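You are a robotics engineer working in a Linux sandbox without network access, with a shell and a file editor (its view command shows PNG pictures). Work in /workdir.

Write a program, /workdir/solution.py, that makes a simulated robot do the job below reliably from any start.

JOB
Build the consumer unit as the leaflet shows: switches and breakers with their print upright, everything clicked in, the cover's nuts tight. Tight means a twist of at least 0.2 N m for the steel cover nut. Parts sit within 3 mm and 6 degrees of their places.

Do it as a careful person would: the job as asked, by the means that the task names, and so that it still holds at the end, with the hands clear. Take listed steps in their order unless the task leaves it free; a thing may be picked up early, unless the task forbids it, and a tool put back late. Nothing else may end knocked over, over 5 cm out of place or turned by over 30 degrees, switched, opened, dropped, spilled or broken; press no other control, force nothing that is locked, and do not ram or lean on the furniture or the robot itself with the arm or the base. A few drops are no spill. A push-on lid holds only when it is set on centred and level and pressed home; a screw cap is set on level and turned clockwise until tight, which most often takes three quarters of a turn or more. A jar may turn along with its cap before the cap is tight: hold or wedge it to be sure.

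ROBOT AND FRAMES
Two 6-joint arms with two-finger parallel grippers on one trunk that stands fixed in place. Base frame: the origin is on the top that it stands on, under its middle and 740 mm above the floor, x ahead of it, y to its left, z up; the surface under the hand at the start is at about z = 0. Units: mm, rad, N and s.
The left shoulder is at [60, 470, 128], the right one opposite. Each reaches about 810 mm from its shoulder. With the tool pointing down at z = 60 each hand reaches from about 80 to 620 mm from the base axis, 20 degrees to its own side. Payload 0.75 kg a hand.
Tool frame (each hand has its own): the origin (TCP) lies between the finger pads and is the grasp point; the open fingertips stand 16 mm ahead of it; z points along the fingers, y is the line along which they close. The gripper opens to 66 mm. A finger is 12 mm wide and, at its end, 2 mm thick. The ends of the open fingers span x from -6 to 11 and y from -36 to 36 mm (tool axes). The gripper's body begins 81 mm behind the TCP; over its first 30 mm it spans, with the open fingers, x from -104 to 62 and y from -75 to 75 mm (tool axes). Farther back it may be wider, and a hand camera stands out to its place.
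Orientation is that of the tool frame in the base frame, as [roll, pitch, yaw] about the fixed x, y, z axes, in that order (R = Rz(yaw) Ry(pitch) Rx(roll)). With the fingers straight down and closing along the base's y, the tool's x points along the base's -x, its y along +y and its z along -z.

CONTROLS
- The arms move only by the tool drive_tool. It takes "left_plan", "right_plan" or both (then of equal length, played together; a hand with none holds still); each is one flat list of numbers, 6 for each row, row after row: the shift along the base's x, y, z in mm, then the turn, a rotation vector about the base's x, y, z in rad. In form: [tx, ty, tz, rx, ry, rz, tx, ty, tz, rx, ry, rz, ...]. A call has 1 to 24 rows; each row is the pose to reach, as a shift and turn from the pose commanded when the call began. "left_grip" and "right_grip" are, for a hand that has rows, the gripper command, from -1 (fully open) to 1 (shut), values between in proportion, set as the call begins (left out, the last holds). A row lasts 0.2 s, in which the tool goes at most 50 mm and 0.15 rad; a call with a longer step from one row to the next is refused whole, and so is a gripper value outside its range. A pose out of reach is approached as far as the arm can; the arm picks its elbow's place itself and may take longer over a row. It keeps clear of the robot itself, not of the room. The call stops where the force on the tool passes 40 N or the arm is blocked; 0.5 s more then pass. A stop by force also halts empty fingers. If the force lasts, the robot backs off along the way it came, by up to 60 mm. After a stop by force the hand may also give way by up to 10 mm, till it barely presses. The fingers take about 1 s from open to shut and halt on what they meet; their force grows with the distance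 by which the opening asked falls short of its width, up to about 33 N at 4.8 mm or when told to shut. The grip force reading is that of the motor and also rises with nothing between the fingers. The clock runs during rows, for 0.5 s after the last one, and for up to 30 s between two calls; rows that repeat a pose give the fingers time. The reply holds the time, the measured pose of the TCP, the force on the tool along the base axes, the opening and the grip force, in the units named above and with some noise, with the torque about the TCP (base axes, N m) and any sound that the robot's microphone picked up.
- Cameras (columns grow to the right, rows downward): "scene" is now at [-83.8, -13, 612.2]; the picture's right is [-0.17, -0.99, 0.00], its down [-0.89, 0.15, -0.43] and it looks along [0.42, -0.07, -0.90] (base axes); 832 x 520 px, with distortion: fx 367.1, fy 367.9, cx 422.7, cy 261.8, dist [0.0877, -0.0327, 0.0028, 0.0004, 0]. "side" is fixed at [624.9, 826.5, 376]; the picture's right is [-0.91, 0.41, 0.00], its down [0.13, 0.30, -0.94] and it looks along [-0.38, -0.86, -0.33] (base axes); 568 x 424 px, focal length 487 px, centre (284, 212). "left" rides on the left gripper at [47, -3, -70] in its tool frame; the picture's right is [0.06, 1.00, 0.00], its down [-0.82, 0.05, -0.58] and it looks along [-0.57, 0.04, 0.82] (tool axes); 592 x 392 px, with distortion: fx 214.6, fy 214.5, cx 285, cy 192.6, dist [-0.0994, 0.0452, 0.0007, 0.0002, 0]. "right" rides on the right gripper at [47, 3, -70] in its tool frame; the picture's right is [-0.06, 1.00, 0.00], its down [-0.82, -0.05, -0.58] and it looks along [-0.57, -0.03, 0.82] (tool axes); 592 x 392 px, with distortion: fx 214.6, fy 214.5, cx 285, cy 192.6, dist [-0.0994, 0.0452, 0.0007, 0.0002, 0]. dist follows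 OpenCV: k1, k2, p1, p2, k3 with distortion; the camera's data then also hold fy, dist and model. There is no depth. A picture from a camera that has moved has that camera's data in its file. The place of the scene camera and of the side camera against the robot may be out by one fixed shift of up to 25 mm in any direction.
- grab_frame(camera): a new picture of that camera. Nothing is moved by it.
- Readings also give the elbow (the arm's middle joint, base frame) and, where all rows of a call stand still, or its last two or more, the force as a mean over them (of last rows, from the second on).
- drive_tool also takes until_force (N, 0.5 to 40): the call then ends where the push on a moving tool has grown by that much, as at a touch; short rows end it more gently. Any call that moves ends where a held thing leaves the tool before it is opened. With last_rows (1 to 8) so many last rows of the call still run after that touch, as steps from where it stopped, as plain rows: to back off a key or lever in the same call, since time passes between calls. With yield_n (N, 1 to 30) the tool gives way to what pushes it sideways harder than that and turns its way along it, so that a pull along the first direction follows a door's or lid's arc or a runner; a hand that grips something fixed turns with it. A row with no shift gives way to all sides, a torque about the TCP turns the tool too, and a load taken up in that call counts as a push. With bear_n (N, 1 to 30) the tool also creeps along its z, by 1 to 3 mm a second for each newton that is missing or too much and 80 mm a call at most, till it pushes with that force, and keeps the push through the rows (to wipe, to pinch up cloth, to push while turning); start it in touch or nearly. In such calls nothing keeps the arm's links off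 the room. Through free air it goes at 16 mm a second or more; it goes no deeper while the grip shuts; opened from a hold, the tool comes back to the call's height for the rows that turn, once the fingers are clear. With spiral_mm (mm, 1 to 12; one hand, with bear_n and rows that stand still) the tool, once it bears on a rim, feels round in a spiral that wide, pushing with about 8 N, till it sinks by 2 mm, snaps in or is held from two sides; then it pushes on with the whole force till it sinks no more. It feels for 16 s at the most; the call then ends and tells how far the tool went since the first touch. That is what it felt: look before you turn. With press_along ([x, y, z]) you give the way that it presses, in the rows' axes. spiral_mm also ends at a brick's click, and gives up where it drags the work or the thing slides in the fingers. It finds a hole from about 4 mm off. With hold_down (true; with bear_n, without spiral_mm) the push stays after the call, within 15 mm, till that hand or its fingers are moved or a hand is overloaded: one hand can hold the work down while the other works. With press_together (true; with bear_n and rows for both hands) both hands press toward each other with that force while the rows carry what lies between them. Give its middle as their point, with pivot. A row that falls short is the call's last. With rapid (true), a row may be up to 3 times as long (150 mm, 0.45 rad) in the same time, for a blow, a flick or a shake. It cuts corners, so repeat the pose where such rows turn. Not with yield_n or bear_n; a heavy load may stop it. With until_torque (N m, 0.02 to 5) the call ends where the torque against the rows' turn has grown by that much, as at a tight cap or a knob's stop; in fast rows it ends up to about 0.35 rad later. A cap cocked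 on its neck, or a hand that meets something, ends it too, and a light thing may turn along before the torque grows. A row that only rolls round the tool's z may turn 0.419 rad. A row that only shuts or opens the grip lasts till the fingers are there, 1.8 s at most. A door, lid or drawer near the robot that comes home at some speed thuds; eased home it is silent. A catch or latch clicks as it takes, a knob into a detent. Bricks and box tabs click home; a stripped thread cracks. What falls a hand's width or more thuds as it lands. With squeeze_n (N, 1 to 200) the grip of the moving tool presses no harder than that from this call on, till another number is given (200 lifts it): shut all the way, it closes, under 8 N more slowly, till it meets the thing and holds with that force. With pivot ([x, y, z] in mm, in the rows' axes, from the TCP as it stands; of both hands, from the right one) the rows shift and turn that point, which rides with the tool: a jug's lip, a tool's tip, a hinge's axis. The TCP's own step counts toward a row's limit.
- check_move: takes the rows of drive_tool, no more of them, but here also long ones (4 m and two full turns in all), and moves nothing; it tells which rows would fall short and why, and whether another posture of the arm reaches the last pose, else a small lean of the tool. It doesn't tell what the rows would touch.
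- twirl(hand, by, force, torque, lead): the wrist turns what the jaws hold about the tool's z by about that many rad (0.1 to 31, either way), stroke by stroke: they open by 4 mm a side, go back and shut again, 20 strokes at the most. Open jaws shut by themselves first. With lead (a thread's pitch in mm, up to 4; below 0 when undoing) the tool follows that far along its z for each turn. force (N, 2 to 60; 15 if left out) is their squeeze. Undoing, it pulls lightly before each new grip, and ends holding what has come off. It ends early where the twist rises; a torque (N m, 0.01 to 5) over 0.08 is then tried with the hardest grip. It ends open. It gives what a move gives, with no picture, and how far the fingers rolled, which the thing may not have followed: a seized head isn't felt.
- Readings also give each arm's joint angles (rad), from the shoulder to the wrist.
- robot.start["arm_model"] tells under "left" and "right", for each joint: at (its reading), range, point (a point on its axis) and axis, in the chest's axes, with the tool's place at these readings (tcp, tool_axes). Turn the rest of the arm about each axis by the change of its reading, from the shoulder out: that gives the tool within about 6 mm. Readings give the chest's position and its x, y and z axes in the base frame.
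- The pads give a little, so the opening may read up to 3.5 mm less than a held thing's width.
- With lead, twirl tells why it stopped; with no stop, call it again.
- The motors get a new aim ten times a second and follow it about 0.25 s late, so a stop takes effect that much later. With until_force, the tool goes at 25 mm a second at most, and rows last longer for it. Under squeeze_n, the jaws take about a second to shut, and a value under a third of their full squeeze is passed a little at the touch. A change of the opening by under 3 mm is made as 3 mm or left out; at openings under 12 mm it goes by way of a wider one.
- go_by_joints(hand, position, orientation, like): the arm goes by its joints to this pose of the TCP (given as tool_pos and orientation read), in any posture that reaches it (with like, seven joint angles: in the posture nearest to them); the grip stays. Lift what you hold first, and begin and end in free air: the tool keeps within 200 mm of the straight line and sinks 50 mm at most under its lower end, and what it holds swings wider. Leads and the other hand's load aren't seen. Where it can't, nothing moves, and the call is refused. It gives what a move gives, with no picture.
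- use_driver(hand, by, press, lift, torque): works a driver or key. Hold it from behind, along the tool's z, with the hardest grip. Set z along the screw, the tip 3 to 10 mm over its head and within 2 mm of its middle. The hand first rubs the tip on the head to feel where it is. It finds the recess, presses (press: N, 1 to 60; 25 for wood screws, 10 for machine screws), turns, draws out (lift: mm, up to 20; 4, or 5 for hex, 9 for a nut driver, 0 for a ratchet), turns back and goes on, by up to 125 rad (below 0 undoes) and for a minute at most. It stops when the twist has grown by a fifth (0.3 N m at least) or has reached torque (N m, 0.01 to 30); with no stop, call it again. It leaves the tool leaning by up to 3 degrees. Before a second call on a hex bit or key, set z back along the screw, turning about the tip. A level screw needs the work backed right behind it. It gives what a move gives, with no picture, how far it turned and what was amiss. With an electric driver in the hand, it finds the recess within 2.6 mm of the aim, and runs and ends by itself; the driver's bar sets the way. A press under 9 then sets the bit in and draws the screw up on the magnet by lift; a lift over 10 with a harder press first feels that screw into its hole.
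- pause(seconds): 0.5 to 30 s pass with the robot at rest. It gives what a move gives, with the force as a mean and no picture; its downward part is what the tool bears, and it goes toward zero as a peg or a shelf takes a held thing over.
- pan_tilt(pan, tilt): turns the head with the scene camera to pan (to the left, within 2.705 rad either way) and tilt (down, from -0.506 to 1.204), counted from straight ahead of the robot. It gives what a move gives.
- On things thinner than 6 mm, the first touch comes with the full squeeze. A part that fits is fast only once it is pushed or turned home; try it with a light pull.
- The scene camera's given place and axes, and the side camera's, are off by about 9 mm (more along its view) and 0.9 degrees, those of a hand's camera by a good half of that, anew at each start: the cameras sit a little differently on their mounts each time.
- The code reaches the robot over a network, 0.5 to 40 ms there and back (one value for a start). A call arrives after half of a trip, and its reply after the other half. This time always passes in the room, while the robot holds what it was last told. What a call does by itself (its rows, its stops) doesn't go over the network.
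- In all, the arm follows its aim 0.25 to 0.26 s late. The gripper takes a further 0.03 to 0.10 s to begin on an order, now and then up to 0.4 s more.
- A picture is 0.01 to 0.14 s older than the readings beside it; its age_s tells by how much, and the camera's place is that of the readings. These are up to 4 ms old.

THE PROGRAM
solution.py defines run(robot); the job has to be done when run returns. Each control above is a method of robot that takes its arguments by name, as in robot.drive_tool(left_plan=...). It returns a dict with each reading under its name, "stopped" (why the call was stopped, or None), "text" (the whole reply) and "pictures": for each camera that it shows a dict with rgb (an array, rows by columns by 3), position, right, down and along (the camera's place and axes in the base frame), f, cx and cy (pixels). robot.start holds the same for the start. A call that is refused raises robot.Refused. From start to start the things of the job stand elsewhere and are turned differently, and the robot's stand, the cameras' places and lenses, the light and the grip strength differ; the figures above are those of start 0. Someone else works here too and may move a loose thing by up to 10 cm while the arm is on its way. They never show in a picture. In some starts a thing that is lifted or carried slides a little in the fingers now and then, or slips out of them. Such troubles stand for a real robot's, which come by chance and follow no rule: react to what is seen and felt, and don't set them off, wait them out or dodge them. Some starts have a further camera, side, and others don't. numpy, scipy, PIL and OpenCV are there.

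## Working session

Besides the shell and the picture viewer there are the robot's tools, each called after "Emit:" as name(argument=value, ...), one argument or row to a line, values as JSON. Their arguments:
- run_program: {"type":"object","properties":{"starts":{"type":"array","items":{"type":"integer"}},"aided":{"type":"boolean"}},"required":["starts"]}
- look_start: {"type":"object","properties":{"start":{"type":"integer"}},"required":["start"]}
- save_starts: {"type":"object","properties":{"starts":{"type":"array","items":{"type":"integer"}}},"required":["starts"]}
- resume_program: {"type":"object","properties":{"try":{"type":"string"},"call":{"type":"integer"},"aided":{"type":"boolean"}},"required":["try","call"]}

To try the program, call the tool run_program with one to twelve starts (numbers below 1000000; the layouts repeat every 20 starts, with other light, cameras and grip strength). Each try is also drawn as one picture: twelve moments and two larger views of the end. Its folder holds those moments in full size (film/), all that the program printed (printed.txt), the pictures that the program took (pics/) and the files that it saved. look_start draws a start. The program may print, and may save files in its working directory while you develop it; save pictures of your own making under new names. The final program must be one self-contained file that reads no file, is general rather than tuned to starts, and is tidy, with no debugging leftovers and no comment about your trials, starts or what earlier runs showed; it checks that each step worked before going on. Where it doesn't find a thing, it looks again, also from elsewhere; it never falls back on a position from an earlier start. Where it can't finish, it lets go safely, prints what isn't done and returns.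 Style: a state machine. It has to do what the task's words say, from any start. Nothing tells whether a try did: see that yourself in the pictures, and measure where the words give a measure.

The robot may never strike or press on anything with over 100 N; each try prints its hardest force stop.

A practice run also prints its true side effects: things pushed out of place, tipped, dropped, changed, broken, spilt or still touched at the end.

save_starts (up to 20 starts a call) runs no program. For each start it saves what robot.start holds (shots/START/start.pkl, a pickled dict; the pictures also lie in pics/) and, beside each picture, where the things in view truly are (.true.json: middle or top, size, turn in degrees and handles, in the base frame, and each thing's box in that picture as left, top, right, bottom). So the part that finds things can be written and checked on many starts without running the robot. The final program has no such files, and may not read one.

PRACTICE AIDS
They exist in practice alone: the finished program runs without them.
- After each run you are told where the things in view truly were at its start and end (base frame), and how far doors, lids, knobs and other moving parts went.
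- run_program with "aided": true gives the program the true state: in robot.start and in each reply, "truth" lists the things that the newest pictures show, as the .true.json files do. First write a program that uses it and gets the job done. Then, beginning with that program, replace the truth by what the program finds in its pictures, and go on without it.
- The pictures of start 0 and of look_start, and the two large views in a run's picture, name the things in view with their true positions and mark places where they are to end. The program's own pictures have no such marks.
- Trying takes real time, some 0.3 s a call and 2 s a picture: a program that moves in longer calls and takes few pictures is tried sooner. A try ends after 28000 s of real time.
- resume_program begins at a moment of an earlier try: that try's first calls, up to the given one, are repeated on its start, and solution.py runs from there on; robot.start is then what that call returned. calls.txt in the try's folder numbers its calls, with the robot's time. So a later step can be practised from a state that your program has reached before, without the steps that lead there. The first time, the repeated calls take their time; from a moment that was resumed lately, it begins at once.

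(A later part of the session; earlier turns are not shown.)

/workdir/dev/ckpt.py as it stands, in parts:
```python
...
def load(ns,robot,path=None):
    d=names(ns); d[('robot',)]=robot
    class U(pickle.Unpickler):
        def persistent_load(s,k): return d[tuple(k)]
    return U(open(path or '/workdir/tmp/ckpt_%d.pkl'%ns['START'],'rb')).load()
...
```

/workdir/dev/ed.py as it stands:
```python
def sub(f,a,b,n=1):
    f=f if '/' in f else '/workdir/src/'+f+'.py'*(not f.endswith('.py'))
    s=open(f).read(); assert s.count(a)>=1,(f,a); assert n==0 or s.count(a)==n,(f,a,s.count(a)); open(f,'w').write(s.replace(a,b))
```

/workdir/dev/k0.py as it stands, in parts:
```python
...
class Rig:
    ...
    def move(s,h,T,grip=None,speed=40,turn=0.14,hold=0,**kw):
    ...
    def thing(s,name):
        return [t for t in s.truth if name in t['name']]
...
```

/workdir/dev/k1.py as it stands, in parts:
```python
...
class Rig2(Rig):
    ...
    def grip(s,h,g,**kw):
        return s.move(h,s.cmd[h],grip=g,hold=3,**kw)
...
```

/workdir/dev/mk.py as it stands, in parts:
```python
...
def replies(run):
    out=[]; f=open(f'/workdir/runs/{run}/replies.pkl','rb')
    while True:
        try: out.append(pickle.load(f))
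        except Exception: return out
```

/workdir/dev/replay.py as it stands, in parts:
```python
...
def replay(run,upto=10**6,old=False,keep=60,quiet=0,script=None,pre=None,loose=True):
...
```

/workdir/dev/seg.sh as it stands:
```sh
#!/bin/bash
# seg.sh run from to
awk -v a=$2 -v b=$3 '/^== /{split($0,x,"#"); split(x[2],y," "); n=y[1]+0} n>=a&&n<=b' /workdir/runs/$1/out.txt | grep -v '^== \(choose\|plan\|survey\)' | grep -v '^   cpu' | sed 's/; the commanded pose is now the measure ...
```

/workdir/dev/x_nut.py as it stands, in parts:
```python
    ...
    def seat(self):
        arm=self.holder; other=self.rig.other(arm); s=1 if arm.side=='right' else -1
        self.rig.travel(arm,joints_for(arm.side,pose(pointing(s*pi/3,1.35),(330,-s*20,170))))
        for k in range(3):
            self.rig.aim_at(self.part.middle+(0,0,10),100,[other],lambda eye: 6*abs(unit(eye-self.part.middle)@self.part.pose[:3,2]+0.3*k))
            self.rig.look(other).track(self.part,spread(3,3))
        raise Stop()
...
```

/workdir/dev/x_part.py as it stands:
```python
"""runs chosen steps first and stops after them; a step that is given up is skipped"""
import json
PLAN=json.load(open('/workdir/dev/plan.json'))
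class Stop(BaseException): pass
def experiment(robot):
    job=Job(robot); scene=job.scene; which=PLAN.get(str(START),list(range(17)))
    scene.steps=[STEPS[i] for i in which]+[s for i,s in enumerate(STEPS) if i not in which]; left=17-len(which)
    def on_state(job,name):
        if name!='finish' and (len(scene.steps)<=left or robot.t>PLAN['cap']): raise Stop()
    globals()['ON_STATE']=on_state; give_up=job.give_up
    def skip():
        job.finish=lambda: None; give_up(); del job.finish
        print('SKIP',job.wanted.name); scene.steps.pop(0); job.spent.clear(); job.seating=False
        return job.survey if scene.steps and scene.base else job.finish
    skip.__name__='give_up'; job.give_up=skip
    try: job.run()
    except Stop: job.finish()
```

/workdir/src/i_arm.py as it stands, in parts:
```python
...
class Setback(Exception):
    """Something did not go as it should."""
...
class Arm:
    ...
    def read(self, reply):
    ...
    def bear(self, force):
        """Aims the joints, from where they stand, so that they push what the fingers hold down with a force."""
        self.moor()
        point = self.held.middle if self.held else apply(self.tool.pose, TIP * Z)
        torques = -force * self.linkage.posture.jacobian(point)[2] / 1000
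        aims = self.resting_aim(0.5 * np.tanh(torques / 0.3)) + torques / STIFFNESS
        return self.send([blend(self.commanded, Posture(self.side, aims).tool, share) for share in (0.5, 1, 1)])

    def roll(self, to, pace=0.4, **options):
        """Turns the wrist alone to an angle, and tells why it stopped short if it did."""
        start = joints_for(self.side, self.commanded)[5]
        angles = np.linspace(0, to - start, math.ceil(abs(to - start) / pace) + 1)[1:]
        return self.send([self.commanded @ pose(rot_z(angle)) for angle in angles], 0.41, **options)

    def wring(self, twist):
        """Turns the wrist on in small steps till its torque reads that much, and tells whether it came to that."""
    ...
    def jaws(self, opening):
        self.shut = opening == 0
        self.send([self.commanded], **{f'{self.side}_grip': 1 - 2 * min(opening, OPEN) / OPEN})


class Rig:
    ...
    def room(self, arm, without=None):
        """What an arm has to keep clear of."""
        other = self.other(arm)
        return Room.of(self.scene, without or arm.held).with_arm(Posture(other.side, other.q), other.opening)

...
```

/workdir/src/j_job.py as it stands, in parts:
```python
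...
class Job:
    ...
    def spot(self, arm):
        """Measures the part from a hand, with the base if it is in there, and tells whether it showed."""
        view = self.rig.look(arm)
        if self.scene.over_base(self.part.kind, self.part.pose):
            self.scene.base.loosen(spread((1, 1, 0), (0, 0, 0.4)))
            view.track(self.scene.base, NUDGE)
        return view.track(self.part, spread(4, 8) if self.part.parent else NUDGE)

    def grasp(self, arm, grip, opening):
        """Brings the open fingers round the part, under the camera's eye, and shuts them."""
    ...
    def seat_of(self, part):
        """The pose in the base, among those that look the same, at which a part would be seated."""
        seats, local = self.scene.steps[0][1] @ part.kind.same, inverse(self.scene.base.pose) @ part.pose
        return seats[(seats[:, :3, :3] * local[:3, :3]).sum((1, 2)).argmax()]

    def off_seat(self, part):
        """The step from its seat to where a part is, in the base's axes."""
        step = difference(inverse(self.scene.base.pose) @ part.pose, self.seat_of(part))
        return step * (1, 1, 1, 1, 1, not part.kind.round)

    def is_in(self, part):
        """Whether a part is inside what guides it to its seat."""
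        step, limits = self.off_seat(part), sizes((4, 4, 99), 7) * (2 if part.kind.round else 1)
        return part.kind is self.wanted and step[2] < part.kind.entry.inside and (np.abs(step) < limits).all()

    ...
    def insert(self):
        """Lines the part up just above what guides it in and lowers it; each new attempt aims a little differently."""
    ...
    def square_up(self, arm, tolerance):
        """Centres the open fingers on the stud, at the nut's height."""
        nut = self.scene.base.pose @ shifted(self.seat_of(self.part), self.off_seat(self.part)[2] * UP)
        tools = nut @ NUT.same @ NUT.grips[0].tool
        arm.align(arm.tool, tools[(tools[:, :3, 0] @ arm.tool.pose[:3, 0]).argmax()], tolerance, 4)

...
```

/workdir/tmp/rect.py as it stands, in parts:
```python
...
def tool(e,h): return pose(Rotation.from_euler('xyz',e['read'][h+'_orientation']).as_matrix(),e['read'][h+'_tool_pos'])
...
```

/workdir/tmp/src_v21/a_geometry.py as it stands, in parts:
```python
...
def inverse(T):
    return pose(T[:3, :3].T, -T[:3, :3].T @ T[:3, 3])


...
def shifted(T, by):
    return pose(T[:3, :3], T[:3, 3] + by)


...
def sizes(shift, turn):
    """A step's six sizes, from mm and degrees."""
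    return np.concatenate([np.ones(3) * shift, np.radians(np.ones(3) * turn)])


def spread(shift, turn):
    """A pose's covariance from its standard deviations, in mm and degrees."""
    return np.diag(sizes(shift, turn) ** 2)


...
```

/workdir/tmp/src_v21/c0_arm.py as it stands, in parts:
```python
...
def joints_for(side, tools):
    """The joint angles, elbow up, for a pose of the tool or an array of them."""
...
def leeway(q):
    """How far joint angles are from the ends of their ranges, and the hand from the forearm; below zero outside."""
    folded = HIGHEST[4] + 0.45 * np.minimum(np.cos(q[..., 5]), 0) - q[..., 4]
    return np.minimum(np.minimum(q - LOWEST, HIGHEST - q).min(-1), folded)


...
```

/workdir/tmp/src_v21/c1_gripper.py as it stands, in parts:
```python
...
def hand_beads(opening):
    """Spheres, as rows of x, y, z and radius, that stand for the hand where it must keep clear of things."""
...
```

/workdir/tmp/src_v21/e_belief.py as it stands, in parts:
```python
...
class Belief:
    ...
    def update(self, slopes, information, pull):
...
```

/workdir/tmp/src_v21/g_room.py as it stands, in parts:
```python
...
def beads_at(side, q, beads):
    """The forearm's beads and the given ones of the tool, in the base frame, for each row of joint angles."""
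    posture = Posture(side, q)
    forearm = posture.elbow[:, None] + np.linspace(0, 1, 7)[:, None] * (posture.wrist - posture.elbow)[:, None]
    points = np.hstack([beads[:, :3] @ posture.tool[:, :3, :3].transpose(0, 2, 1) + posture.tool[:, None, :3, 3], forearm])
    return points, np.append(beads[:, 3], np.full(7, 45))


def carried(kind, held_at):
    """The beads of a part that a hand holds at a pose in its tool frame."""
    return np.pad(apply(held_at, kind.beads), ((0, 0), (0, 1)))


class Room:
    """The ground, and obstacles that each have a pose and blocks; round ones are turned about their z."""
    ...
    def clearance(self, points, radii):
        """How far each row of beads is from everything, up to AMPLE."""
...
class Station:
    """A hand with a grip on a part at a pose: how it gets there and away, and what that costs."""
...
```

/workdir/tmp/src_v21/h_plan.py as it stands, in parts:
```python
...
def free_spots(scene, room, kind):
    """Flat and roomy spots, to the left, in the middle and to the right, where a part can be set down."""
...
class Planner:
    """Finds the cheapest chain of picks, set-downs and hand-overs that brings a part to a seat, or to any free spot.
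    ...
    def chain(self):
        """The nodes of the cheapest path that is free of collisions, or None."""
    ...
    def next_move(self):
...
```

```bash
cd /workdir; bash dev/seg.sh 022_start33 261 400 170 | head -120; ls runs/022_start33/ runs/022_start33/pics | head -60
```

```text
== regrip #263 t408 nut
 bear 0 read [-1.8 1.8 -1.1] |3| moved [0.0 -0.1 0.1] 
 align [1.4 1.0 0.2|2.8 -3.0 -6.9] -> [-1.4 0.4 -1.0|0.6 -0.7 -5.1] 1 nudges
 track #269 base m0.84 c0.86 n183 [0.6 -0.7 0.0|-0.1 0.0 -0.0] err[2.0 -3.3 -0.2] tilt 0/0
 track #269 nut m0.95 c0.71 n128 [-0.1 -0.0 0.9|0.8 0.0 0.4] 
 is_in True [-0.0 -0.0 12.9|0.8 -0.2 0.0] 
 align [3.7 0.7 -3.0|-0.5 0.6 -4.3] -> [-0.6 0.2 0.4|-0.3 -0.6 -4.4] 2 nudges
 shut 24.4
== tighten #272 t418 nut
 bear 4 read [2.6 -2.6 6.2] |7| moved [-0.1 0.0 -0.1] 
 roll 0.00 -> -0.01 twist 0.12 pos [407.1 76.0 112.3] f [1.4 -1.7 2.9] w 24.4
 roll 2.78 -> 2.77 twist 0.12 pos [406.4 76.4 112.2] f [-2.9 3.7 1.9] w 24.4
== regrip #275 t423 nut
 bear 0 read [7.2 -7.8 3.0] |11| moved [-0.0 -0.0 -0.0] 
 align [-1.1 -0.8 -0.9|0.2 -0.8 -1.9] -> [-1.1 -0.8 -0.9|0.2 -0.8 -1.9] 0 nudges
 track #280 base m0.86 c0.90 n178 [0.1 -0.2 -0.0|-0.0 0.0 -0.1] err[1.9 -3.3 -0.2] tilt 0/0
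 track #280 nut m0.97 c0.75 n131 [-0.6 -0.1 1.7|-1.4 -1.3 0.3] 
 is_in False [-0.3 -0.0 13.4|-1.7 -0.8 0.0] 
Setback: the nut is not seen on its stud
== recover #280 t430 nut
 track #283 base m0.97 c0.96 n218 [0.2 -0.4 0.1|-0.0 -0.0 0.1] err[1.7 -3.3 -0.2] tilt 0/0
== inspect #283 t439 nut
 adopt #286 nut m1.00 c0.99 n68 [407.6 80.9 95.9] 
 track #286 green br m0.95 c0.93 n52 [-1.0 -0.5 -0.2|-0.4 -0.2 -0.1] err[4.0 -2.2 0.0] tilt 0/0
 -> pick left grip z [0.0 0.0 -1.0] w 26 tilt 2 at [408.4 80.0 112.1] tight 15.6 q [-48.0 37.0 57.0 -1.0 87.0 -134.0]
== pick #286 t446 nut
 track #289 base m0.96 c0.96 n152 [0.5 0.4 -0.0|0.3 -0.1 -0.1] err[1.8 -3.2 -0.2] tilt 0/0
 track #289 nut m0.99 c0.79 n116 [2.2 -1.1 -0.6|-0.0 0.7 -0.2] 
 track #292 nut m0.96 c0.93 n125 [-0.9 -0.2 -0.9|-0.1 0.5 -0.5] 
 align [-0.1 -0.8 -2.8|0.1 1.0 -0.7] -> [-0.1 -0.8 -2.8|0.1 1.0 -0.7] 0 nudges
 track #294 nut m0.99 c0.97 n139 [0.1 -0.1 0.2|-0.3 -0.2 0.5] 
 align [0.1 -0.1 -3.1|0.3 -0.1 0.4] -> [-0.3 -0.8 -1.1|0.5 -0.1 0.2] 1 nudges
 shut 24.7
 is_in True [-2.9 1.0 11.7|-1.4 1.4 -0.0] 
== regrip #296 t463 nut
 bear 0 read [-3.4 2.0 -2.9] |5| moved [-0.6 -0.2 0.1] 
 align [-2.8 -0.5 -1.0|-1.7 -1.6 6.4] -> [0.4 0.2 -1.2|-1.5 -0.3 6.1] 1 nudges
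 track #301 base m0.86 c0.88 n175 [0.0 -0.5 0.2|-0.3 0.1 -0.0] err[2.4 -2.4 -0.1] tilt 0/0
 track #301 nut m0.95 c0.73 n138 [-0.8 -0.5 1.8|-0.5 -1.1 0.4] 
 is_in False [-0.5 -0.3 13.3|-0.5 -1.0 0.0] 
Setback: the nut is not seen on its stud
== recover #301 t467 nut
 track #304 base m0.96 c0.96 n216 [0.5 -0.4 0.1|-0.0 -0.0 0.0] err[2.1 -2.6 -0.1] tilt 0/0
== inspect #304 t476 nut
 adopt #307 nut m1.00 c1.00 n81 [407.1 76.3 95.7] 
 track #307 base m0.83 c0.95 n163 [0.7 -0.6 -0.1|-0.2 -0.1 0.1] err[2.0 -2.7 -0.1] tilt 0/0
 track #307 yellow b m0.96 c0.87 n169 [0.3 1.3 -1.3|0.0 -0.5 -0.0] err[3.3 -1.3 -0.3] tilt 0/0
 track #307 blue bre m0.97 c0.94 n227 [-0.0 0.9 -0.7|0.1 -0.3 0.1] err[3.7 -0.8 -0.1] tilt 0/0
== finish #307 t482 nut
END cpu 32
runs/022_start33/:
calls.txt
dev_hooks.py
dev_x_nut.py
film
film.png
out.txt
pics
printed.txt
replies.pkl
solution.py
src.py

runs/022_start33/pics:
000_left.json
000_left.png
000_right.json
000_right.png
000_scene.json
000_scene.png
000_side.json
000_side.png
005_scene.json
005_scene.png
008_left.json
008_left.png
012_right.json
012_right.png
014_right.json
014_right.png
017_right.json
017_right.png
020_right.json
020_right.png
022_right.json
022_right.png
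027_right.json
027_right.png
030_right.json
030_right.png
032_right.json
032_right.png
038_right.json
038_right.png
048_right.json
048_right.png
054_right.json
054_right.png
055_scene.json
055_scene.png
058_right.json
058_right.png
061_right.json
061_right.png
064_right.json
064_right.png
067_right.json
067_right.png
072_right.json
072_right.png
```

```bash
cd /workdir; cat dev/replay.py; cat tmp/p1.py; cat dev/ed.py; cat dev/mk.py; cat dev/devrun.py
```

```text
"""offline replay of a dev run: ns=replay(run, upto=call) runs the present src on the recorded replies"""
import os,sys,pickle,re,glob,traceback
os.environ['OMP_NUM_THREADS']=os.environ['OPENBLAS_NUM_THREADS']='1'
sys.path.insert(0,'/workdir/dev')
import mk,devrun,cv2,numpy as np
class Done(BaseException): pass
class Tape:
    class Refused(Exception): pass
    def __init__(s,run,upto,loose):
        s.run=run; s.R=mk.replies(run); s.i=0; s.n=0; s.upto=upto; s.start=s.R[0][2]; s.loose=loose
        s.files=sorted((f for f in glob.glob(f'/workdir/runs/{run}/pics/*.png') if '/000_' not in f),key=lambda f:int(os.path.basename(f).split('_')[0]))
    def __getattr__(s,name):
        def call(**a):
            if s.i+1>=len(s.R) or s.n>=s.upto: raise Done()
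            n,b,r=s.R[s.i+1]
            if s.loose and name!='grab_frame':
                if n=='grab_frame': return dict(s.last,text='')
            while s.loose and name=='grab_frame' and n!=name:
                s.i+=1; s.n+='refused' not in r
                if 'refused' not in r:
                    s.last=r
                    for arm in s.arms(): arm.read(r)
                if s.i+1>=len(s.R): raise Done()
                n,b,r=s.R[s.i+1]
            if n!=name or a.get('camera')!=b.get('camera'): print('DIVERGED at',s.n+1,name,a.get('camera'),'vs',n,b.get('camera')); raise Done()
            s.i+=1
            if 'refused' in r: raise s.Refused(r['refused'])
            s.n+=1; s.last=r if 't' in r else getattr(s,'last',None)
            s.lastfile=s.files[0] if s.files else None
            r=dict(r,pictures={c:dict(p,rgb=cv2.imread(s.files.pop(0))[...,::-1].copy()) for c,p in r['pictures'].items()})
            return r
        return call
def replay(run,upto=10**6,old=False,keep=60,quiet=0,script=None,pre=None,loose=True):
    d=f'/workdir/runs/{run}'; ns={'START':int(re.search(r'start(\d+)',run).group(1))}; os.chdir('/workdir/tmp')
    if old: exec(compile(open(d+'/src.py').read(),d+'/src.py','exec'),ns)
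    else: mk.load_src(ns)
    tape=Tape(run,upto,loose); ns['ROBOT']=rec=devrun.Rec(tape,None)
    class Count:
        def __get__(s,o,t): return tape.n
        def __set__(s,o,v): pass
    rec.__class__=type('R',(devrun.Rec,),{'n':Count()})
    if pre: pre(ns)
    exec(open(d+'/dev_hooks.py' if old else '/workdir/dev/hooks.py').read(),ns); ns['KEEP']=keep
    init=ns['Job'].__init__
    def grab(self,*a): init(self,*a); ns['JOB']=self
    ns['Job'].__init__=grab; tape.arms=lambda: ns['JOB'].rig.arms
    f=script or [f for f in glob.glob(d+'/dev_x*.py')][0]; exec(compile(open(f).read(),f,'exec'),ns)
    import builtins
    ns['print']=lambda *a,**k: builtins.print(*a,**k) if tape.n>=quiet else None
    try: ns['experiment'](rec)
    except Done: pass
    os.chdir('/workdir'); return ns
def draw(ns,sights,size=(520,380),cols=3,pad=20,gamma=None):
    from mont import montage
    ims=[];L=[]
    for s in sights:
        pic=s.picture; f=s.fit
        a=pic.project(ns['apply'](f.pose,f.shape.hull)); lo=np.clip(a.min(0)-pad,0,(pic.width-30,pic.height-30)); hi=np.clip(a.max(0)+pad,lo+30,(pic.width,pic.height))
        sc=min(size[0]/(hi-lo)[0],size[1]/(hi-lo)[1],6)
        import copy; q=copy.copy(pic)
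        if gamma: q.rgb=(np.clip(pic.rgb,0,255)/255)**gamma*255
        ims.append(mk.overlay(q,[f],sc,(*lo,*hi))[:size[1],:size[0]]); L.append('%s %s m%.2f'%(getattr(s,'n',''),s.kind.name[:6],f.match))
    montage(ims,cols=cols,labels=L,out='/workdir/tmp/a.png')
import sys; sys.path.insert(0,'/workdir/dev')
from replay import *
ns=replay('022_start33',168,old=True,keep=40,quiet=10**6,script='/workdir/dev/x_part.py'); globals().update({k:v for k,v in ns.items() if k[0]!='_' and k!='print'})
job=ns['JOB']; P=Planner(job.scene,job.rig.arms,job.part,job.scene.steps[0][1],1.0,1); nodes=P.chain()
H=len(P.holds)
def nm(n): return ('hold',P.holds[n][0].side,P.holds[n][1].tool[:3,2].round(1),P.holds[n][1].seating) if n<H else ('pose',P.place[n-H]) if n<P.goal else ('place',n-P.goal)
print([nm(n) for n in nodes]); 
for e,st in list(P.checked.items())[:30]:
    s=st[e[0]]; print(nm(e[0]),nm(e[1]),s.cost,s.empty.tightest,s.laden.tightest)
print(len(P.checked))
draw(ns,[s for s in ns['SIGHTS'] if s.n in(154,164,168) and s.kind is NUT],size=(380,330),cols=4)
def sub(f,a,b,n=1):
    f=f if '/' in f else '/workdir/src/'+f+'.py'*(not f.endswith('.py'))
    s=open(f).read(); assert s.count(a)>=1,(f,a); assert n==0 or s.count(a)==n,(f,a,s.count(a)); open(f,'w').write(s.replace(a,b))
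"""loads the src parts as one namespace"""
import glob,sys,pickle,os,re
sys.path.insert(0,'/workdir/dev')
def source(upto='z'):
    return ''.join(open(f).read() for f in sorted(glob.glob('/workdir/src/*.py')) if os.path.basename(f)[0]<=upto)
def load_src(ns,upto='z'):
    for f in sorted(glob.glob('/workdir/src/*.py')):
        if os.path.basename(f)[0]<=upto: exec(compile(open(f).read(),f,'exec'),ns)
def load(run):
    import cv2,numpy as np
    L=pickle.load(open(f'/workdir/runs/{run}/log.pkl','rb'))
    for e in L: e['pic']['rgb']=cv2.imdecode(np.frombuffer(e['pic']['rgb'],np.uint8),1)[...,::-1].copy()
    return L
def overlay(pic,fits,sc=2,crop=None,pad=25):
    import cv2,numpy as np
    im=cv2.resize(np.clip(pic.rgb,0,255).astype(np.uint8),None,fx=sc,fy=sc,interpolation=cv2.INTER_CUBIC); allp=[]
    for f in fits:
        o=f.outline
        if not len(o): continue
        px=pic.project(o.points@f.pose[:3,:3].T+f.pose[:3,3]); allp.append(px)
        hits=getattr(f,'hits',np.zeros(len(px)))
        if len(hits)!=len(px): hits=np.zeros(len(px))
        for p,hh,w in zip(px,hits,o.weight):
            c=((0,255,0) if w>.5 else (0,220,255)) if hh>.5 else (255,0,255)
            cv2.circle(im,tuple(np.round(((p+.5)*sc-.5)*8).astype(int)),7,c,-1,cv2.LINE_AA,3)
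    if crop=='auto' and allp:
        a=np.vstack(allp); lo=np.maximum(a.min(0)-pad,0); hi=a.max(0)+pad; crop=(*lo,*hi)
    if crop is not None and crop!='auto': im=im[int(crop[1]*sc):int(crop[3]*sc),int(crop[0]*sc):int(crop[2]*sc)]
    return im
def replies(run):
    out=[]; f=open(f'/workdir/runs/{run}/replies.pkl','rb')
    while True:
        try: out.append(pickle.load(f))
        except Exception: return out
"""dev wrapper: runs the src with logging; solution.py is a stub while developing"""
import os,sys,time,pickle,traceback,re
os.environ['OMP_NUM_THREADS']=os.environ['OPENBLAS_NUM_THREADS']='1'
sys.path.insert(0,'/workdir/dev')
import mk,watch
class Rec:
    def __init__(s,robot,f):
        s._r=robot; s.Refused=robot.Refused; s.start=robot.start; s.f=f; s.n=0; s.last=robot.start; s.truth=robot.start.get('truth'); s.t=robot.start.get('t',0); s.dump('start',{},robot.start)
    def dump(s,name,args,reply):
        if s.f is None: return
        r=dict(reply); r['pictures']={c:{k:v for k,v in p.items() if k!='rgb'} for c,p in reply.get('pictures',{}).items()}
        pickle.dump((name,args,r),s.f); s.f.flush()
    def __getattr__(s,name):
        def call(**a):
            try: r=getattr(s._r,name)(**a)
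            except s.Refused as e:
                s.dump(name,a,{'refused':str(e)}); raise
            s.n+=1; s.dump(name,a,r); s.truth=r.get('truth') or s.truth
            if 't' in r: s.last=r; s.t=r['t']
            return r
        return call
def main(robot,script,seconds=4000):
    watch.watchdog(seconds); real=sys.stdout; sys.stdout=open('out.txt','w',buffering=1); t=time.process_time()
    ns={'START':int(re.search(r'start(\d+)',os.getcwd()).group(1))}
    try:
        open('src.py','w').write(mk.source()); exec(compile(mk.source(),'src.py','exec'),ns)
        ns['ROBOT']=Rec(robot,open('replies.pkl','wb'))
        for f in ('/workdir/dev/hooks.py',script):
            open('dev_'+os.path.basename(f),'w').write(open(f).read()); exec(compile(open(f).read(),f,'exec'),ns)
        ns['experiment'](ns['ROBOT'])
    except Exception: traceback.print_exc(file=sys.stdout)
    finally:
        print('END cpu %.0f'%(time.process_time()-t)); sys.stdout.flush(); sys.stdout=real
```

```bash
cd /workdir; export OMP_NUM_THREADS=1 OPENBLAS_NUM_THREADS=1; cp -r src tmp/src_v22; cat > tmp/e1.py <<'E'
import sys; sys.path.insert(0,'/workdir/dev')
from ed import sub
sub('h_plan','''    that they must leave. After setbacks, chance has a say in the costs, so that other ways are tried.
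    """

    def __init__(self, scene, arms, thing, seat, least, setbacks):
        self.arms, self.kind, self.room = arms, thing.kind, Room.of(scene, thing)
''','''    that they must leave. After setbacks, chance has a say in the costs, so that other ways are tried.
    A part that stays is only gripped where it is, and not lifted.
    """

    def __init__(self, scene, arms, thing, seat, least, setbacks, stays):
        self.arms, self.kind, self.room, self.stays = arms, thing.kind, Room.of(scene, thing), stays
''')
sub('h_plan','''        stances = itertools.product(free_spots(scene, self.room, kind), kind.stances[~kind.rare])
''','''        stances = itertools.product([] if stays else free_spots(scene, self.room, kind), kind.stances[~kind.rare])
''')
sub('h_plan','''            least = self.least - 2 * (self.seats and self.place[at] == 0)
            station = Station(self.room, arm.side, self.kind, self.poses[at], grip, least)
''','''            least = self.least - 2 * (self.stays or self.seats and self.place[at] == 0)
            station = Station(self.room, arm.side, self.kind, self.poses[at], grip, least, not self.stays)
''')
sub('j_job','''        self.seating = False
        self.last_seen''','''        self.seating = self.tight = False
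        self.last_seen''')
sub('j_job','''        return self.seating and self.part.kind.entry.clicks and self.rig.heard_click
''','''        return self.seating and self.part.kind.entry.clicks and self.rig.heard_click

    @property
    def on_stud(self):
        """Whether the part is a nut that no hand carries and that may have caught the thread."""
        return self.part.kind is NUT and not self.holder and self.is_in(self.part)
''')
sub('j_job','''self.part, seat, least, setbacks).next_move()''','''self.part, seat, least, setbacks, self.on_stud).next_move()''')
sub('j_job','''        station = Station(rig.room(arm, part), arm.side, part.kind, part.pose, grip, station.least - 1)
        if np.isinf(station.cost):
            return self.plan
        self.grasp(arm, grip, station.opening)
        if self.is_in(part) and np.isfinite(grip.seating):
''','''        stays = self.on_stud
        station = Station(rig.room(arm, part), arm.side, part.kind, part.pose, grip, station.least - 1, not stays)
        if np.isinf(station.cost + stays * min(grip.seating, 1e9) > 1e8):
            return self.plan
        self.grasp(arm, grip, station.opening)
        if stays or self.is_in(part) and np.isfinite(grip.seating):
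''')
sub('j_job','''        if np.isinf(station.cost + stays * min(grip.seating, 1e9) > 1e8):
''','''        if np.isinf(station.cost) or stays and np.isinf(grip.seating):
''')
sub('j_job','''        part.put(shifted(self.seat_of(part), self.off_seat(part)[2] * UP), spread((0.4, 0.4, 1.2), 1), self.scene.base)
''','''        part.put(shifted(self.seat_of(part), max(self.off_seat(part)[2], 0) * UP), spread((0.4, 0.4, 1.2), 1), self.scene.base)
''')
sub('j_job','''        if not (self.spot(arm) and self.is_in(part)):
            raise Setback('the nut is not seen on its stud')
        self.square_up(arm, sizes((1, 1, 1.3), (1.5, 1.5, 180)))
        arm.jaws(0)
''','''        if self.spot(arm) and not self.is_in(part):
            raise Setback('the nut is not on its stud')
        self.square_up(arm, sizes((1, 1, 1.3), (1.5, 1.5, 180)))
        arm.jaws(0)
        if arm.emptied:
            raise Setback('the fingers have missed the nut')
''')
sub('j_job','''        arm, pace = self.move.arm, 0.4 if self.off_seat(self.part)[2] > 3 else 0.12
        arm.bear(3.5)
        for angle in (0, STROKE):
            if (arm.roll(angle, pace, until_torque=0.2) or arm.twist > 0.3) and arm.wring(TIGHT):
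                return self.release
''','''        arm, down = self.move.arm, self.off_seat(self.part)[2] < 3
        arm.bear(3.5)
        for angle in (0, STROKE):
            if (arm.roll(angle, 0.12 if down else 0.4, until_torque=0.2) or arm.twist > 0.3) and arm.wring(TIGHT):
                self.tight = down
                return self.release
''')
sub('j_job','''        """Ticks the step off if the part has clicked in or, being one that doesn't click, is seen in its seat."""
''','''        """Ticks the step off if the part has clicked in or is screwed down or, unless it should click, is seen in its seat."""
''')
sub('j_job','''        if not (self.clicked if part.kind.entry.clicks else seen):
''','''        if not (self.clicked if part.kind.entry.clicks else self.tight or seen):
''')
sub('j_job','''        self.part, self.seating, self.rig.heard_click = None, False, False
''','''        self.part, self.seating, self.tight, self.rig.heard_click = None, False, False, False
''')
sub('j_job','''        if self.clicked:
            return self.release if self.holder else self.check
''','''        if self.clicked or self.tight:
            return self.release if self.holder else self.check
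''')
E
python3 tmp/e1.py; cat > tmp/p2.py <<'E'
import sys; sys.path.insert(0,'/workdir/dev')
from replay import *
ns=replay('022_start33',168,old=True,keep=40,quiet=10**6,script='/workdir/dev/x_part.py'); job=ns['JOB']
exec(open('/workdir/src/h_plan.py').read(),ns)
globals().update({k:v for k,v in ns.items() if k[0]!='_' and k!='print'})
for stays in (False,True):
  for sb in (0,1,2,3):
    P=Planner(job.scene,job.rig.arms,job.part,job.scene.steps[0][1],1.0,sb,stays); m=P.next_move(); print(stays,m.action,m.arm.side,m.grip.seating,m.station.empty.tightest,m.station.laden.tightest,len(P.checked))
P=Planner(job.scene,job.rig.arms,job.part,job.scene.steps[0][1],1.0,0,False); P.chain()
for e,st in list(P.checked.items())[:6]:
    s=st[e[0]]; print(P.place[e[1]-len(P.holds)],s.cost,s.empty.tightest,s.laden.tightest, s.tool[:3,3])
E
timeout 500 python3 tmp/p2.py; grep -n "Planner(" dev/*.py src/*.py
```

```text
False pick left inf 6.401790442467274 6.503147500944323 48
False pick left inf 6.1093866121501605 6.290914179075244 48
False pick left inf 6.1093866121501605 6.290914179075244 36
False pick left inf 6.006441467439458 6.210693940350666 26
True pick left 0.0 6.764682180630544 6.764682180630544 2
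True pick left 0.0 6.641574538199222 6.641574538199222 2
True pick left 0.0 6.735868968691946 6.735868968691946 2
True pick left 0.0 6.492738441158394 6.492738441158394 2
1 inf 6.764682180630544 -inf [412.4  36.6  98.4]
1 inf 6.764682180630544 -inf [412.4  36.6  98.4]
1 inf 6.641574538199222 -inf [412.4  36.6  98.4]
1 inf 6.641574538199222 -inf [412.4  36.6  98.4]
1 inf 6.913257805623942 -inf [412.4  36.6  98.4]
1 inf 6.913257805623942 -inf [412.4  36.6  98.4]
src/j_job.py:157:            if move := Planner(self.scene, self.rig.arms, self.part, seat, least, setbacks, self.on_stud).next_move():
```

```bash
cd /workdir; export OMP_NUM_THREADS=1 OPENBLAS_NUM_THREADS=1; cat >> tmp/p2.py <<'E'
e,st=list(P.checked.items())[0]; s=st[e[0]]; arm,grip=P.holds[e[0]]
line=np.repeat(s.tool[None],18,0); line[:,2,3]+=np.arange(18)*8
path=joints_for(arm.side,line); print(arm.side,leeway(path).round(2).tolist()); print(np.degrees(path[:8]))
path=path[:8]
hand=beads_at(arm.side,path,hand_beads(26)); print(P.room.clearance(*hand)); load=beads_at(arm.side,path,carried(NUT,inverse(s.tool)@s.at)); print(P.room.clearance(*load))
import inspect; print(open('/workdir/src/c0_arm.py').read())
E
timeout 500 python3 tmp/p2.py | tail -90
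```

```text
1 inf 6.764682180630544 -inf [412.4  36.6  98.4]
1 inf 6.641574538199222 -inf [412.4  36.6  98.4]
1 inf 6.641574538199222 -inf [412.4  36.6  98.4]
1 inf 6.913257805623942 -inf [412.4  36.6  98.4]
1 inf 6.913257805623942 -inf [412.4  36.6  98.4]
left [0.15, 0.11, 0.07, 0.03, -0.03, -0.1, -0.21, -0.32, -0.32, -0.32, -0.32, -0.32, -0.32, -0.32, -0.32, -0.32, -0.32, -0.32]
[[-50.6  48.7  38.1  -0.8  94.9   5.6]
 [-50.6  48.9  36.1  -0.8  96.6   5.5]
 [-50.6  49.3  33.9  -0.8  98.5   5.5]
 [-50.6  49.9  31.3  -0.8 100.6   5.5]
 [-50.6  50.7  28.1  -0.8 102.9   5.5]
 [-50.6  52.0  24.1  -0.8 105.6   5.4]
 [-50.6  54.4  17.7  -0.8 109.5   5.4]
 [-50.6  56.9  11.3  -0.8 113.5   5.3]]
[ 6.9  8.8  9.9 15.3 22.3 29.7 30.0 30.0]
[-1.0 -0.5 -0.5  4.2 12.2 20.2 28.2 30.0]


# ---------------------------------------------------------------- the arms' kinematics

SHOULDERS = {'left': np.array([60.0, 470.0, 128.3]), 'right': np.array([60.0, -470.0, 128.3])}
UPPER_ARM, FOREARM, HAND = np.array([60.0, 0.0, 300.0]), 300.0, 199.7
TOOL_AXES = np.array([[0.0, 0, 1], [0, 1, 0], [-1, 0, 0]])
# The joint angles used here: inside the joints' ranges, and away from a straight elbow or wrist.
LOWEST = np.array([-2.0, -1.6, 0.52, -2.9, 0.3, -2.92])
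HIGHEST = np.array([2.0, 1.15, 2.95, 2.9, 2.1, 2.92])


def turns(angles, axis):
    """Rotation matrices about the x, y or z axis for an array of angles."""
    R = np.zeros(np.shape(angles) + (3, 3))
    i, j = (axis + 1) % 3, (axis + 2) % 3
    R[..., axis, axis], R[..., i, i], R[..., j, i] = 1, np.cos(angles), np.sin(angles)
    R[..., j, j], R[..., i, j] = R[..., i, i], -R[..., j, i]
    return R


class Posture:
    """Where an arm's joints and tool are at the joint angles q, or at an array of them."""

    def __init__(self, side, q):
        q = np.moveaxis(np.asarray(q, float), -1, 0)
        upper = turns(q[0], 2) @ turns(q[1], 1)
        fore = upper @ turns(q[2] - pi / 2, 1)
        hand = fore @ turns(q[3], 0) @ turns(q[4], 1)
        self.shoulder = SHOULDERS[side] + 0 * upper[..., 0]
        self.elbow = self.shoulder + upper @ UPPER_ARM
        self.wrist = self.elbow + fore[..., 0] * FOREARM
        self.upper_arm, self.forearm = upper, fore
        self.axes = [UP, upper[..., 1], upper[..., 1], fore[..., 0], hand[..., 1], hand[..., 0]]
        self.tool = np.zeros(q.shape[1:] + (4, 4))
        self.tool[..., :3, :3] = hand @ turns(q[5], 0) @ TOOL_AXES
        self.tool[..., :3, 3], self.tool[..., 3, 3] = self.wrist + hand[..., 0] * HAND, 1

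    def jacobian(self, point):
        """How a point that rides on the tool shifts and turns with each joint."""
        pivots = np.array([self.shoulder, self.shoulder, self.elbow, self.wrist, self.wrist, self.wrist])
        return np.hstack([np.cross(self.axes, point - pivots), self.axes]).T

    def loads(self):
        """The torques, in N m, that the arm's own weight puts on its joints."""
        links = ((2, 8, (self.shoulder + self.elbow) / 2), (4, 8, (self.elbow + self.wrist) / 2),
                 (6, 6, self.wrist + 70 * self.tool[:3, 2] - 8 * self.tool[:3, 0]))
        return sum(-weight * self.jacobian(middle)[2] * (np.arange(6) < joints) for joints, weight, middle in links) / 1000


def joints_for(side, tools):
    """The joint angles, elbow up, for a pose of the tool or an array of them."""
    wrist = tools[..., :3, 3] - HAND * tools[..., :3, 2] - SHOULDERS[side]
    reach, upper = norm(wrist, axis=-1), norm(UPPER_ARM)
    waist = np.arctan2(wrist[..., 1], wrist[..., 0])
    rise = np.arcsin(wrist[..., 2] / reach) + np.arccos(np.clip(
        (upper ** 2 + reach ** 2 - FOREARM ** 2) / (2 * upper * reach), -1, 1))
    pitch = np.arccos(np.clip((reach ** 2 - upper ** 2 - FOREARM ** 2) / (2 * upper * FOREARM), -1, 1)) - rise
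    shoulder = math.atan2(UPPER_ARM[2], UPPER_ARM[0]) - rise
    rest = turns(-pitch, 1) @ turns(-waist, 2) @ tools[..., :3, :3] @ TOOL_AXES.T
    return np.stack([waist, shoulder, pitch - shoulder + pi / 2, np.arctan2(rest[..., 1, 0], -rest[..., 2, 0]),
                     np.arccos(np.clip(rest[..., 0, 0], -1, 1)), np.arctan2(rest[..., 0, 1], rest[..., 0, 2])], -1)


def leeway(q):
    """How far joint angles are from the ends of their ranges, and the hand from the forearm; below zero outside."""
    folded = HIGHEST[4] + 0.45 * np.minimum(np.cos(q[..., 5]), 0) - q[..., 4]
    return np.minimum(np.minimum(q - LOWEST, HIGHEST - q).min(-1), folded)


def pointing(facing, lean=0.0):
    """A tool that points down, its camera looking along a heading, its fingers leaning that way."""
    return rot_z(facing) @ rot_y(-lean) @ np.diag([-1.0, 1.0, -1.0])
```

```bash
cd /workdir; python3 - <<'E'
import pickle,glob,sys,numpy as np
sys.path.insert(0,'/workdir/dev'); import mk,os
rows=[]
for d in sorted(glob.glob('/workdir/runs/0[12]*_start*')):
    if not os.path.exists(d+'/replies.pkl'): continue
    for n,a,r in mk.replies(os.path.basename(d)):
        for s in ('left','right'):
            k=f'{s}_joint angles'
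            if k in r and n=='drive_tool' and f'{s}_plan' in a and r[k][3]<0.62: rows.append((r[k][3],np.linalg.norm(r[f'{s}_force']),os.path.basename(d),bool(r['stopped'])))
rows.sort()
for r in rows[:12]+rows[12::max(1,len(rows)//25)]: print('%.2f %.0f'%r[:2],r[2:])
print(len(rows))
T=pickle.load(open('/workdir/tmp/truth.pkl','rb'))
for k,v in T.items():
    b=[t for t in v if 'base' in t['name']]
    if b: print(k,b[0]['centre'],b[0].get('yaw'),end=' | ')
E
```

```text
0.50 17 ('013_start17', False)
0.52 3 ('021_start31', False)
0.52 21 ('022_start44', False)
0.52 3 ('021_start37', False)
0.53 4 ('021_start31', False)
0.53 3 ('021_start31', False)
0.53 3 ('021_start31', False)
0.54 2 ('022_start39', False)
0.54 21 ('022_start44', False)
0.54 10 ('013_start8', False)
0.54 21 ('021_start38', False)
0.55 11 ('021_start52', False)
0.55 21 ('021_start37', False)
0.55 5 ('021_start38', False)
0.55 17 ('021_start33', False)
0.56 4 ('022_start39', False)
0.56 18 ('021_start37', False)
0.57 5 ('022_start44', False)
0.57 5 ('022_start44', False)
0.57 7 ('021_start52', False)
0.57 4 ('021_start32', False)
0.57 19 ('022_start39', False)
0.58 19 ('021_start44', False)
0.58 3 ('022_start44', False)
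0.59 3 ('022_start44', False)
0.59 10 ('022_start44', False)
0.59 15 ('021_start38', False)
0.59 18 ('022_start33', False)
0.60 8 ('021_start52', False)
0.60 9 ('021_start52', False)
0.60 12 ('021_start32', False)
0.61 17 ('021_start32', False)
0.61 17 ('021_start32', False)
0.61 18 ('021_start33', False)
0.61 19 ('021_start33', False)
0.62 2 ('021_start37', False)
0.62 3 ('021_start37', False)
0.62 4 ('022_start39', False)
38
0 [367.0, -35.0, 52.0] -89.0 | 1 [409.0, -60.0, 52.0] -91.0 | 2 [409.0, -53.0, 52.0] -91.0 | 3 [419.0, -64.0, 52.0] -91.0 | 4 [363.0, 52.0, 52.0] -91.0 | 5 [390.0, -67.0, 52.0] -88.0 | 6 [405.0, -58.0, 52.0] -90.0 | 7 [409.0, 27.0, 52.0] -90.0 | 8 [402.0, -28.0, 52.0] -92.0 | 9 [424.0, -55.0, 52.0] -90.0 | 10 [413.0, 50.0, 52.0] -90.0 | 11 [404.0, -52.0, 52.0] 78.0 | 12 [417.0, 63.0, 52.0] -91.0 | 13 [412.0, -82.0, 52.0] -89.0 | 14 [403.0, -15.0, 52.0] -90.0 | 15 [406.0, -87.0, 52.0] -88.0 | 16 [396.0, -42.0, 52.0] -91.0 | 17 [422.0, 9.0, 52.0] -90.0 | 18 [408.0, -60.0, 52.0] -92.0 | 19 [416.0, -66.0, 52.0] -90.0 | 
```

```bash
cd /workdir; export OMP_NUM_THREADS=1 OPENBLAS_NUM_THREADS=1; cat > tmp/e2.py <<'E'
import sys; sys.path.insert(0,'/workdir/dev')
from ed import sub
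sub('g_room','''    """The straight way of a hand from where it holds a part to where it is clear, with or without the part."""
''','''    """The straight way of a hand from where it holds a part to where it is clear, with or without the part.

    If need be, it stretches the arm a little past the joint angles that are used otherwise.
    """
''')
sub('g_room','''(leeway(path) > 0) & (np.abs''','''(leeway(path) > -0.12) & (np.abs''')
sub('g_room','''        self.path, self.tightest = None, -np.inf
''','''        self.path, self.tightest, self.stretch = None, -np.inf, 0.0
''')
sub('g_room','''            end = (np.minimum(np.minimum(gaps, rest), 20) + 0.1 * np.minimum(load[0][..., 2].min(1), 90)).argmax()
            if min(gaps[end], rest[end]) > 9:
                self.path, self.tightest = path[:end + 1], gaps[:end + 1].min()
''','''            clear, stretch = np.minimum(np.minimum(gaps, rest), 20), np.maximum(-leeway(path), 0)
            end = (clear + 100 * (clear > 9) + 0.1 * np.minimum(load[0][..., 2].min(1), 90) - 400 * stretch).argmax()
            if clear[end] > 9:
                self.path, self.tightest, self.stretch = path[:end + 1], gaps[:end + 1].min(), stretch[end]
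''')
sub('g_room','''            self.cost = 0.3 * (gap == 8) + 1.2 * max(0.0, 1 - (tightest - least) / 5)
''','''            self.cost = 0.3 * (gap == 8) + 1.2 * max(0.0, 1 - (tightest - least) / 5) \\
                + 40 * max(self.empty.stretch, self.laden.stretch)
''')
E
python3 tmp/e2.py; cat dev/mock.py | head -80
```

```text
"""kinematic mock: python3 dev/mock.py N.. runs the whole job on tmp/sceneN.pkl with oracle vision"""
import os,sys,pickle,time,traceback,io,contextlib
os.environ['OMP_NUM_THREADS']=os.environ['OPENBLAS_NUM_THREADS']='1'
sys.path.insert(0,'/workdir/dev')
import mk,numpy as np
from scipy.spatial.transform import Rotation
def make(N):
    ns={'START':N}; mk.load_src(ns); G=type('G',(),ns); G=type('G',(),{k:staticmethod(v) if callable(v) and not isinstance(v,type) else v for k,v in ns.items() if not k.startswith('__')})
    start=pickle.load(open(f'/workdir/shots/{N%20}/start.pkl','rb')); rng=np.random.default_rng(N)
    class Robot:
        class Refused(Exception): pass
        def __init__(s):
            s.start=start; s.n=0; s.t=0; s.truth=None; s.pics=0; s.lag=G.Lag(); s.job=None
            s.cmd={a:G.pose(Rotation.from_euler('xyz',start[a+'_orientation']).as_matrix(),start[a+'_tool_pos']) for a in ('left','right')}
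            s.q={a:G.joints_for(a,T) for a,T in s.cmd.items()}; s.w={'left':66.,'right':66.}; s.heard=''
        def go(s,a,T):
            aim=G.joints_for(a,T); loads=G.Posture(a,aim).loads()
            lo,hi=aim-s.lag.at(loads,np.ones(6)),aim-s.lag.at(loads,-np.ones(6)); q=np.clip(s.q[a],lo,hi)
            s.q[a]=q+(q!=s.q[a])*rng.normal(size=6)*0.002
        def reply(s):
            s.n+=1; r={'t':s.t,'stopped':None,'text':s.heard,'pictures':{}}; s.heard=''
            for a in s.q:
                T=G.Posture(a,s.q[a]).tool; r.update({a+'_tool_pos':T[:3,3],a+'_orientation':Rotation.from_matrix(T[:3,:3]).as_euler('xyz'),a+'_force':[0,0,0],a+'_ft_torque':[0,0,0],a+'_gripper_width':s.w[a],a+'_grasp_force':0})
            return r
        def drive_tool(s,**k):
            for a in s.q:
                if a+'_plan' in k:
                    rows=np.reshape(k[a+'_plan'],(-1,6)); T0=last=s.cmd[a]; assert len(rows)<=24
                    for row in rows:
                        T=G.nudged(T0,row); d=G.difference(T,last); assert np.linalg.norm(d[:3])<=50 and np.linalg.norm(d[3:])<=(.15 if np.linalg.norm(d[:3])>1e-6 else .419),d
                        s.go(a,T); last=T
                    s.cmd[a]=last; dt=0.2*len(rows)+.5
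                    if a+'_grip' in k:
                        w=(1-k[a+'_grip'])*33; m=s.job.move; dt+=0.5
                        s.w[a]=w if w>1 else (m.taker.grip if m.taker and m.taker.arm.side==a else m.grip).width-1
            s.t+=dt; return s.reply()
        def go_by_joints(s,hand,position,orientation,like):
            s.cmd[hand]=G.pose(Rotation.from_euler('xyz',orientation).as_matrix(),position); s.go(hand,s.cmd[hand]); s.t+=2; return s.reply()
        def twirl(s,**k): s.t+=20; s.w[k['hand']]=34; s.heard='stopped: the twist rose'; return s.reply()
        def pause(s,seconds): s.t+=seconds; return s.reply()
        def pan_tilt(s,**k): s.t+=1; return s.reply()
    R=ns['ROBOT']=Robot(); exec(open('/workdir/dev/hooks.py').read(),ns)
    class FakeView:
        def __init__(s,*a): pass
        def track(s,*a,**k): return True
        def find_again(s,*a,**k): return True
        def take_stock(s,*a,**k): pass
        def follow_up(s,*a,**k): pass
        def surface(s,*a): return type('S',(),{'match':1})
        def sight(s,*a,**k): return type('S',(),{'good':False})
        def best_way_round(s,a,b): return a
    def look(self,*a,**k): R.pics+=1; return FakeView()
    G.Rig.look=G.Rig.overview=look
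    def fakebear(self,f): R.t+=1.1; self.rig.heard_click=True
    G.Arm.bear=fakebear
    G.Arm.wring=lambda self,t: True
    roll=G.Arm.roll
    G.Arm.roll=lambda self,to,*a,**k: roll(self,to,*a,**k) or (to>1 and R.job.spent['tighten']>2)
    job=R.job=G.Job(R); kinds={k.name:k for f in G.FAMILIES+((G.BENCH,G.BASE),) for k in f}; sc=job.scene
    for name,T in pickle.load(open(f'/workdir/tmp/scene{N}.pkl','rb')):
        th=G.Thing(sc.belief,kinds[name],T,G.spread((.01,.01,5),.01) if kinds[name].entry else G.spread(.01,.01))
        if name in('bench','base'): setattr(sc,name,th)
        elif G.on_table(th.middle): sc.parts.append(th); sc.settle(th)
    def prepare():
        for a in job.rig.arms: a.jump(a.home); a.calibrated=True
        return job.choose
    job.prepare=prepare
    def skip():
        print('SKIP',job.wanted.name); sc.steps.pop(0); job.spent.clear(); job.seating=False
        for a in job.rig.arms:
            if a.held: sc.parts.remove(a.held); a.held=None; R.w[a.side]=66; a.jump(a.home)
        return job.choose if sc.steps else None
    job.search=job.recover=skip
    return ns,G,job,R
if __name__=='__main__':
    for N in map(int,sys.argv[1:]):
        ns,G,job,R=make(N); buf=io.StringIO(); c=time.process_time()
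        with contextlib.redirect_stdout(buf):
            try: job.run()
            except Exception: traceback.print_exc(file=sys.stdout)
```

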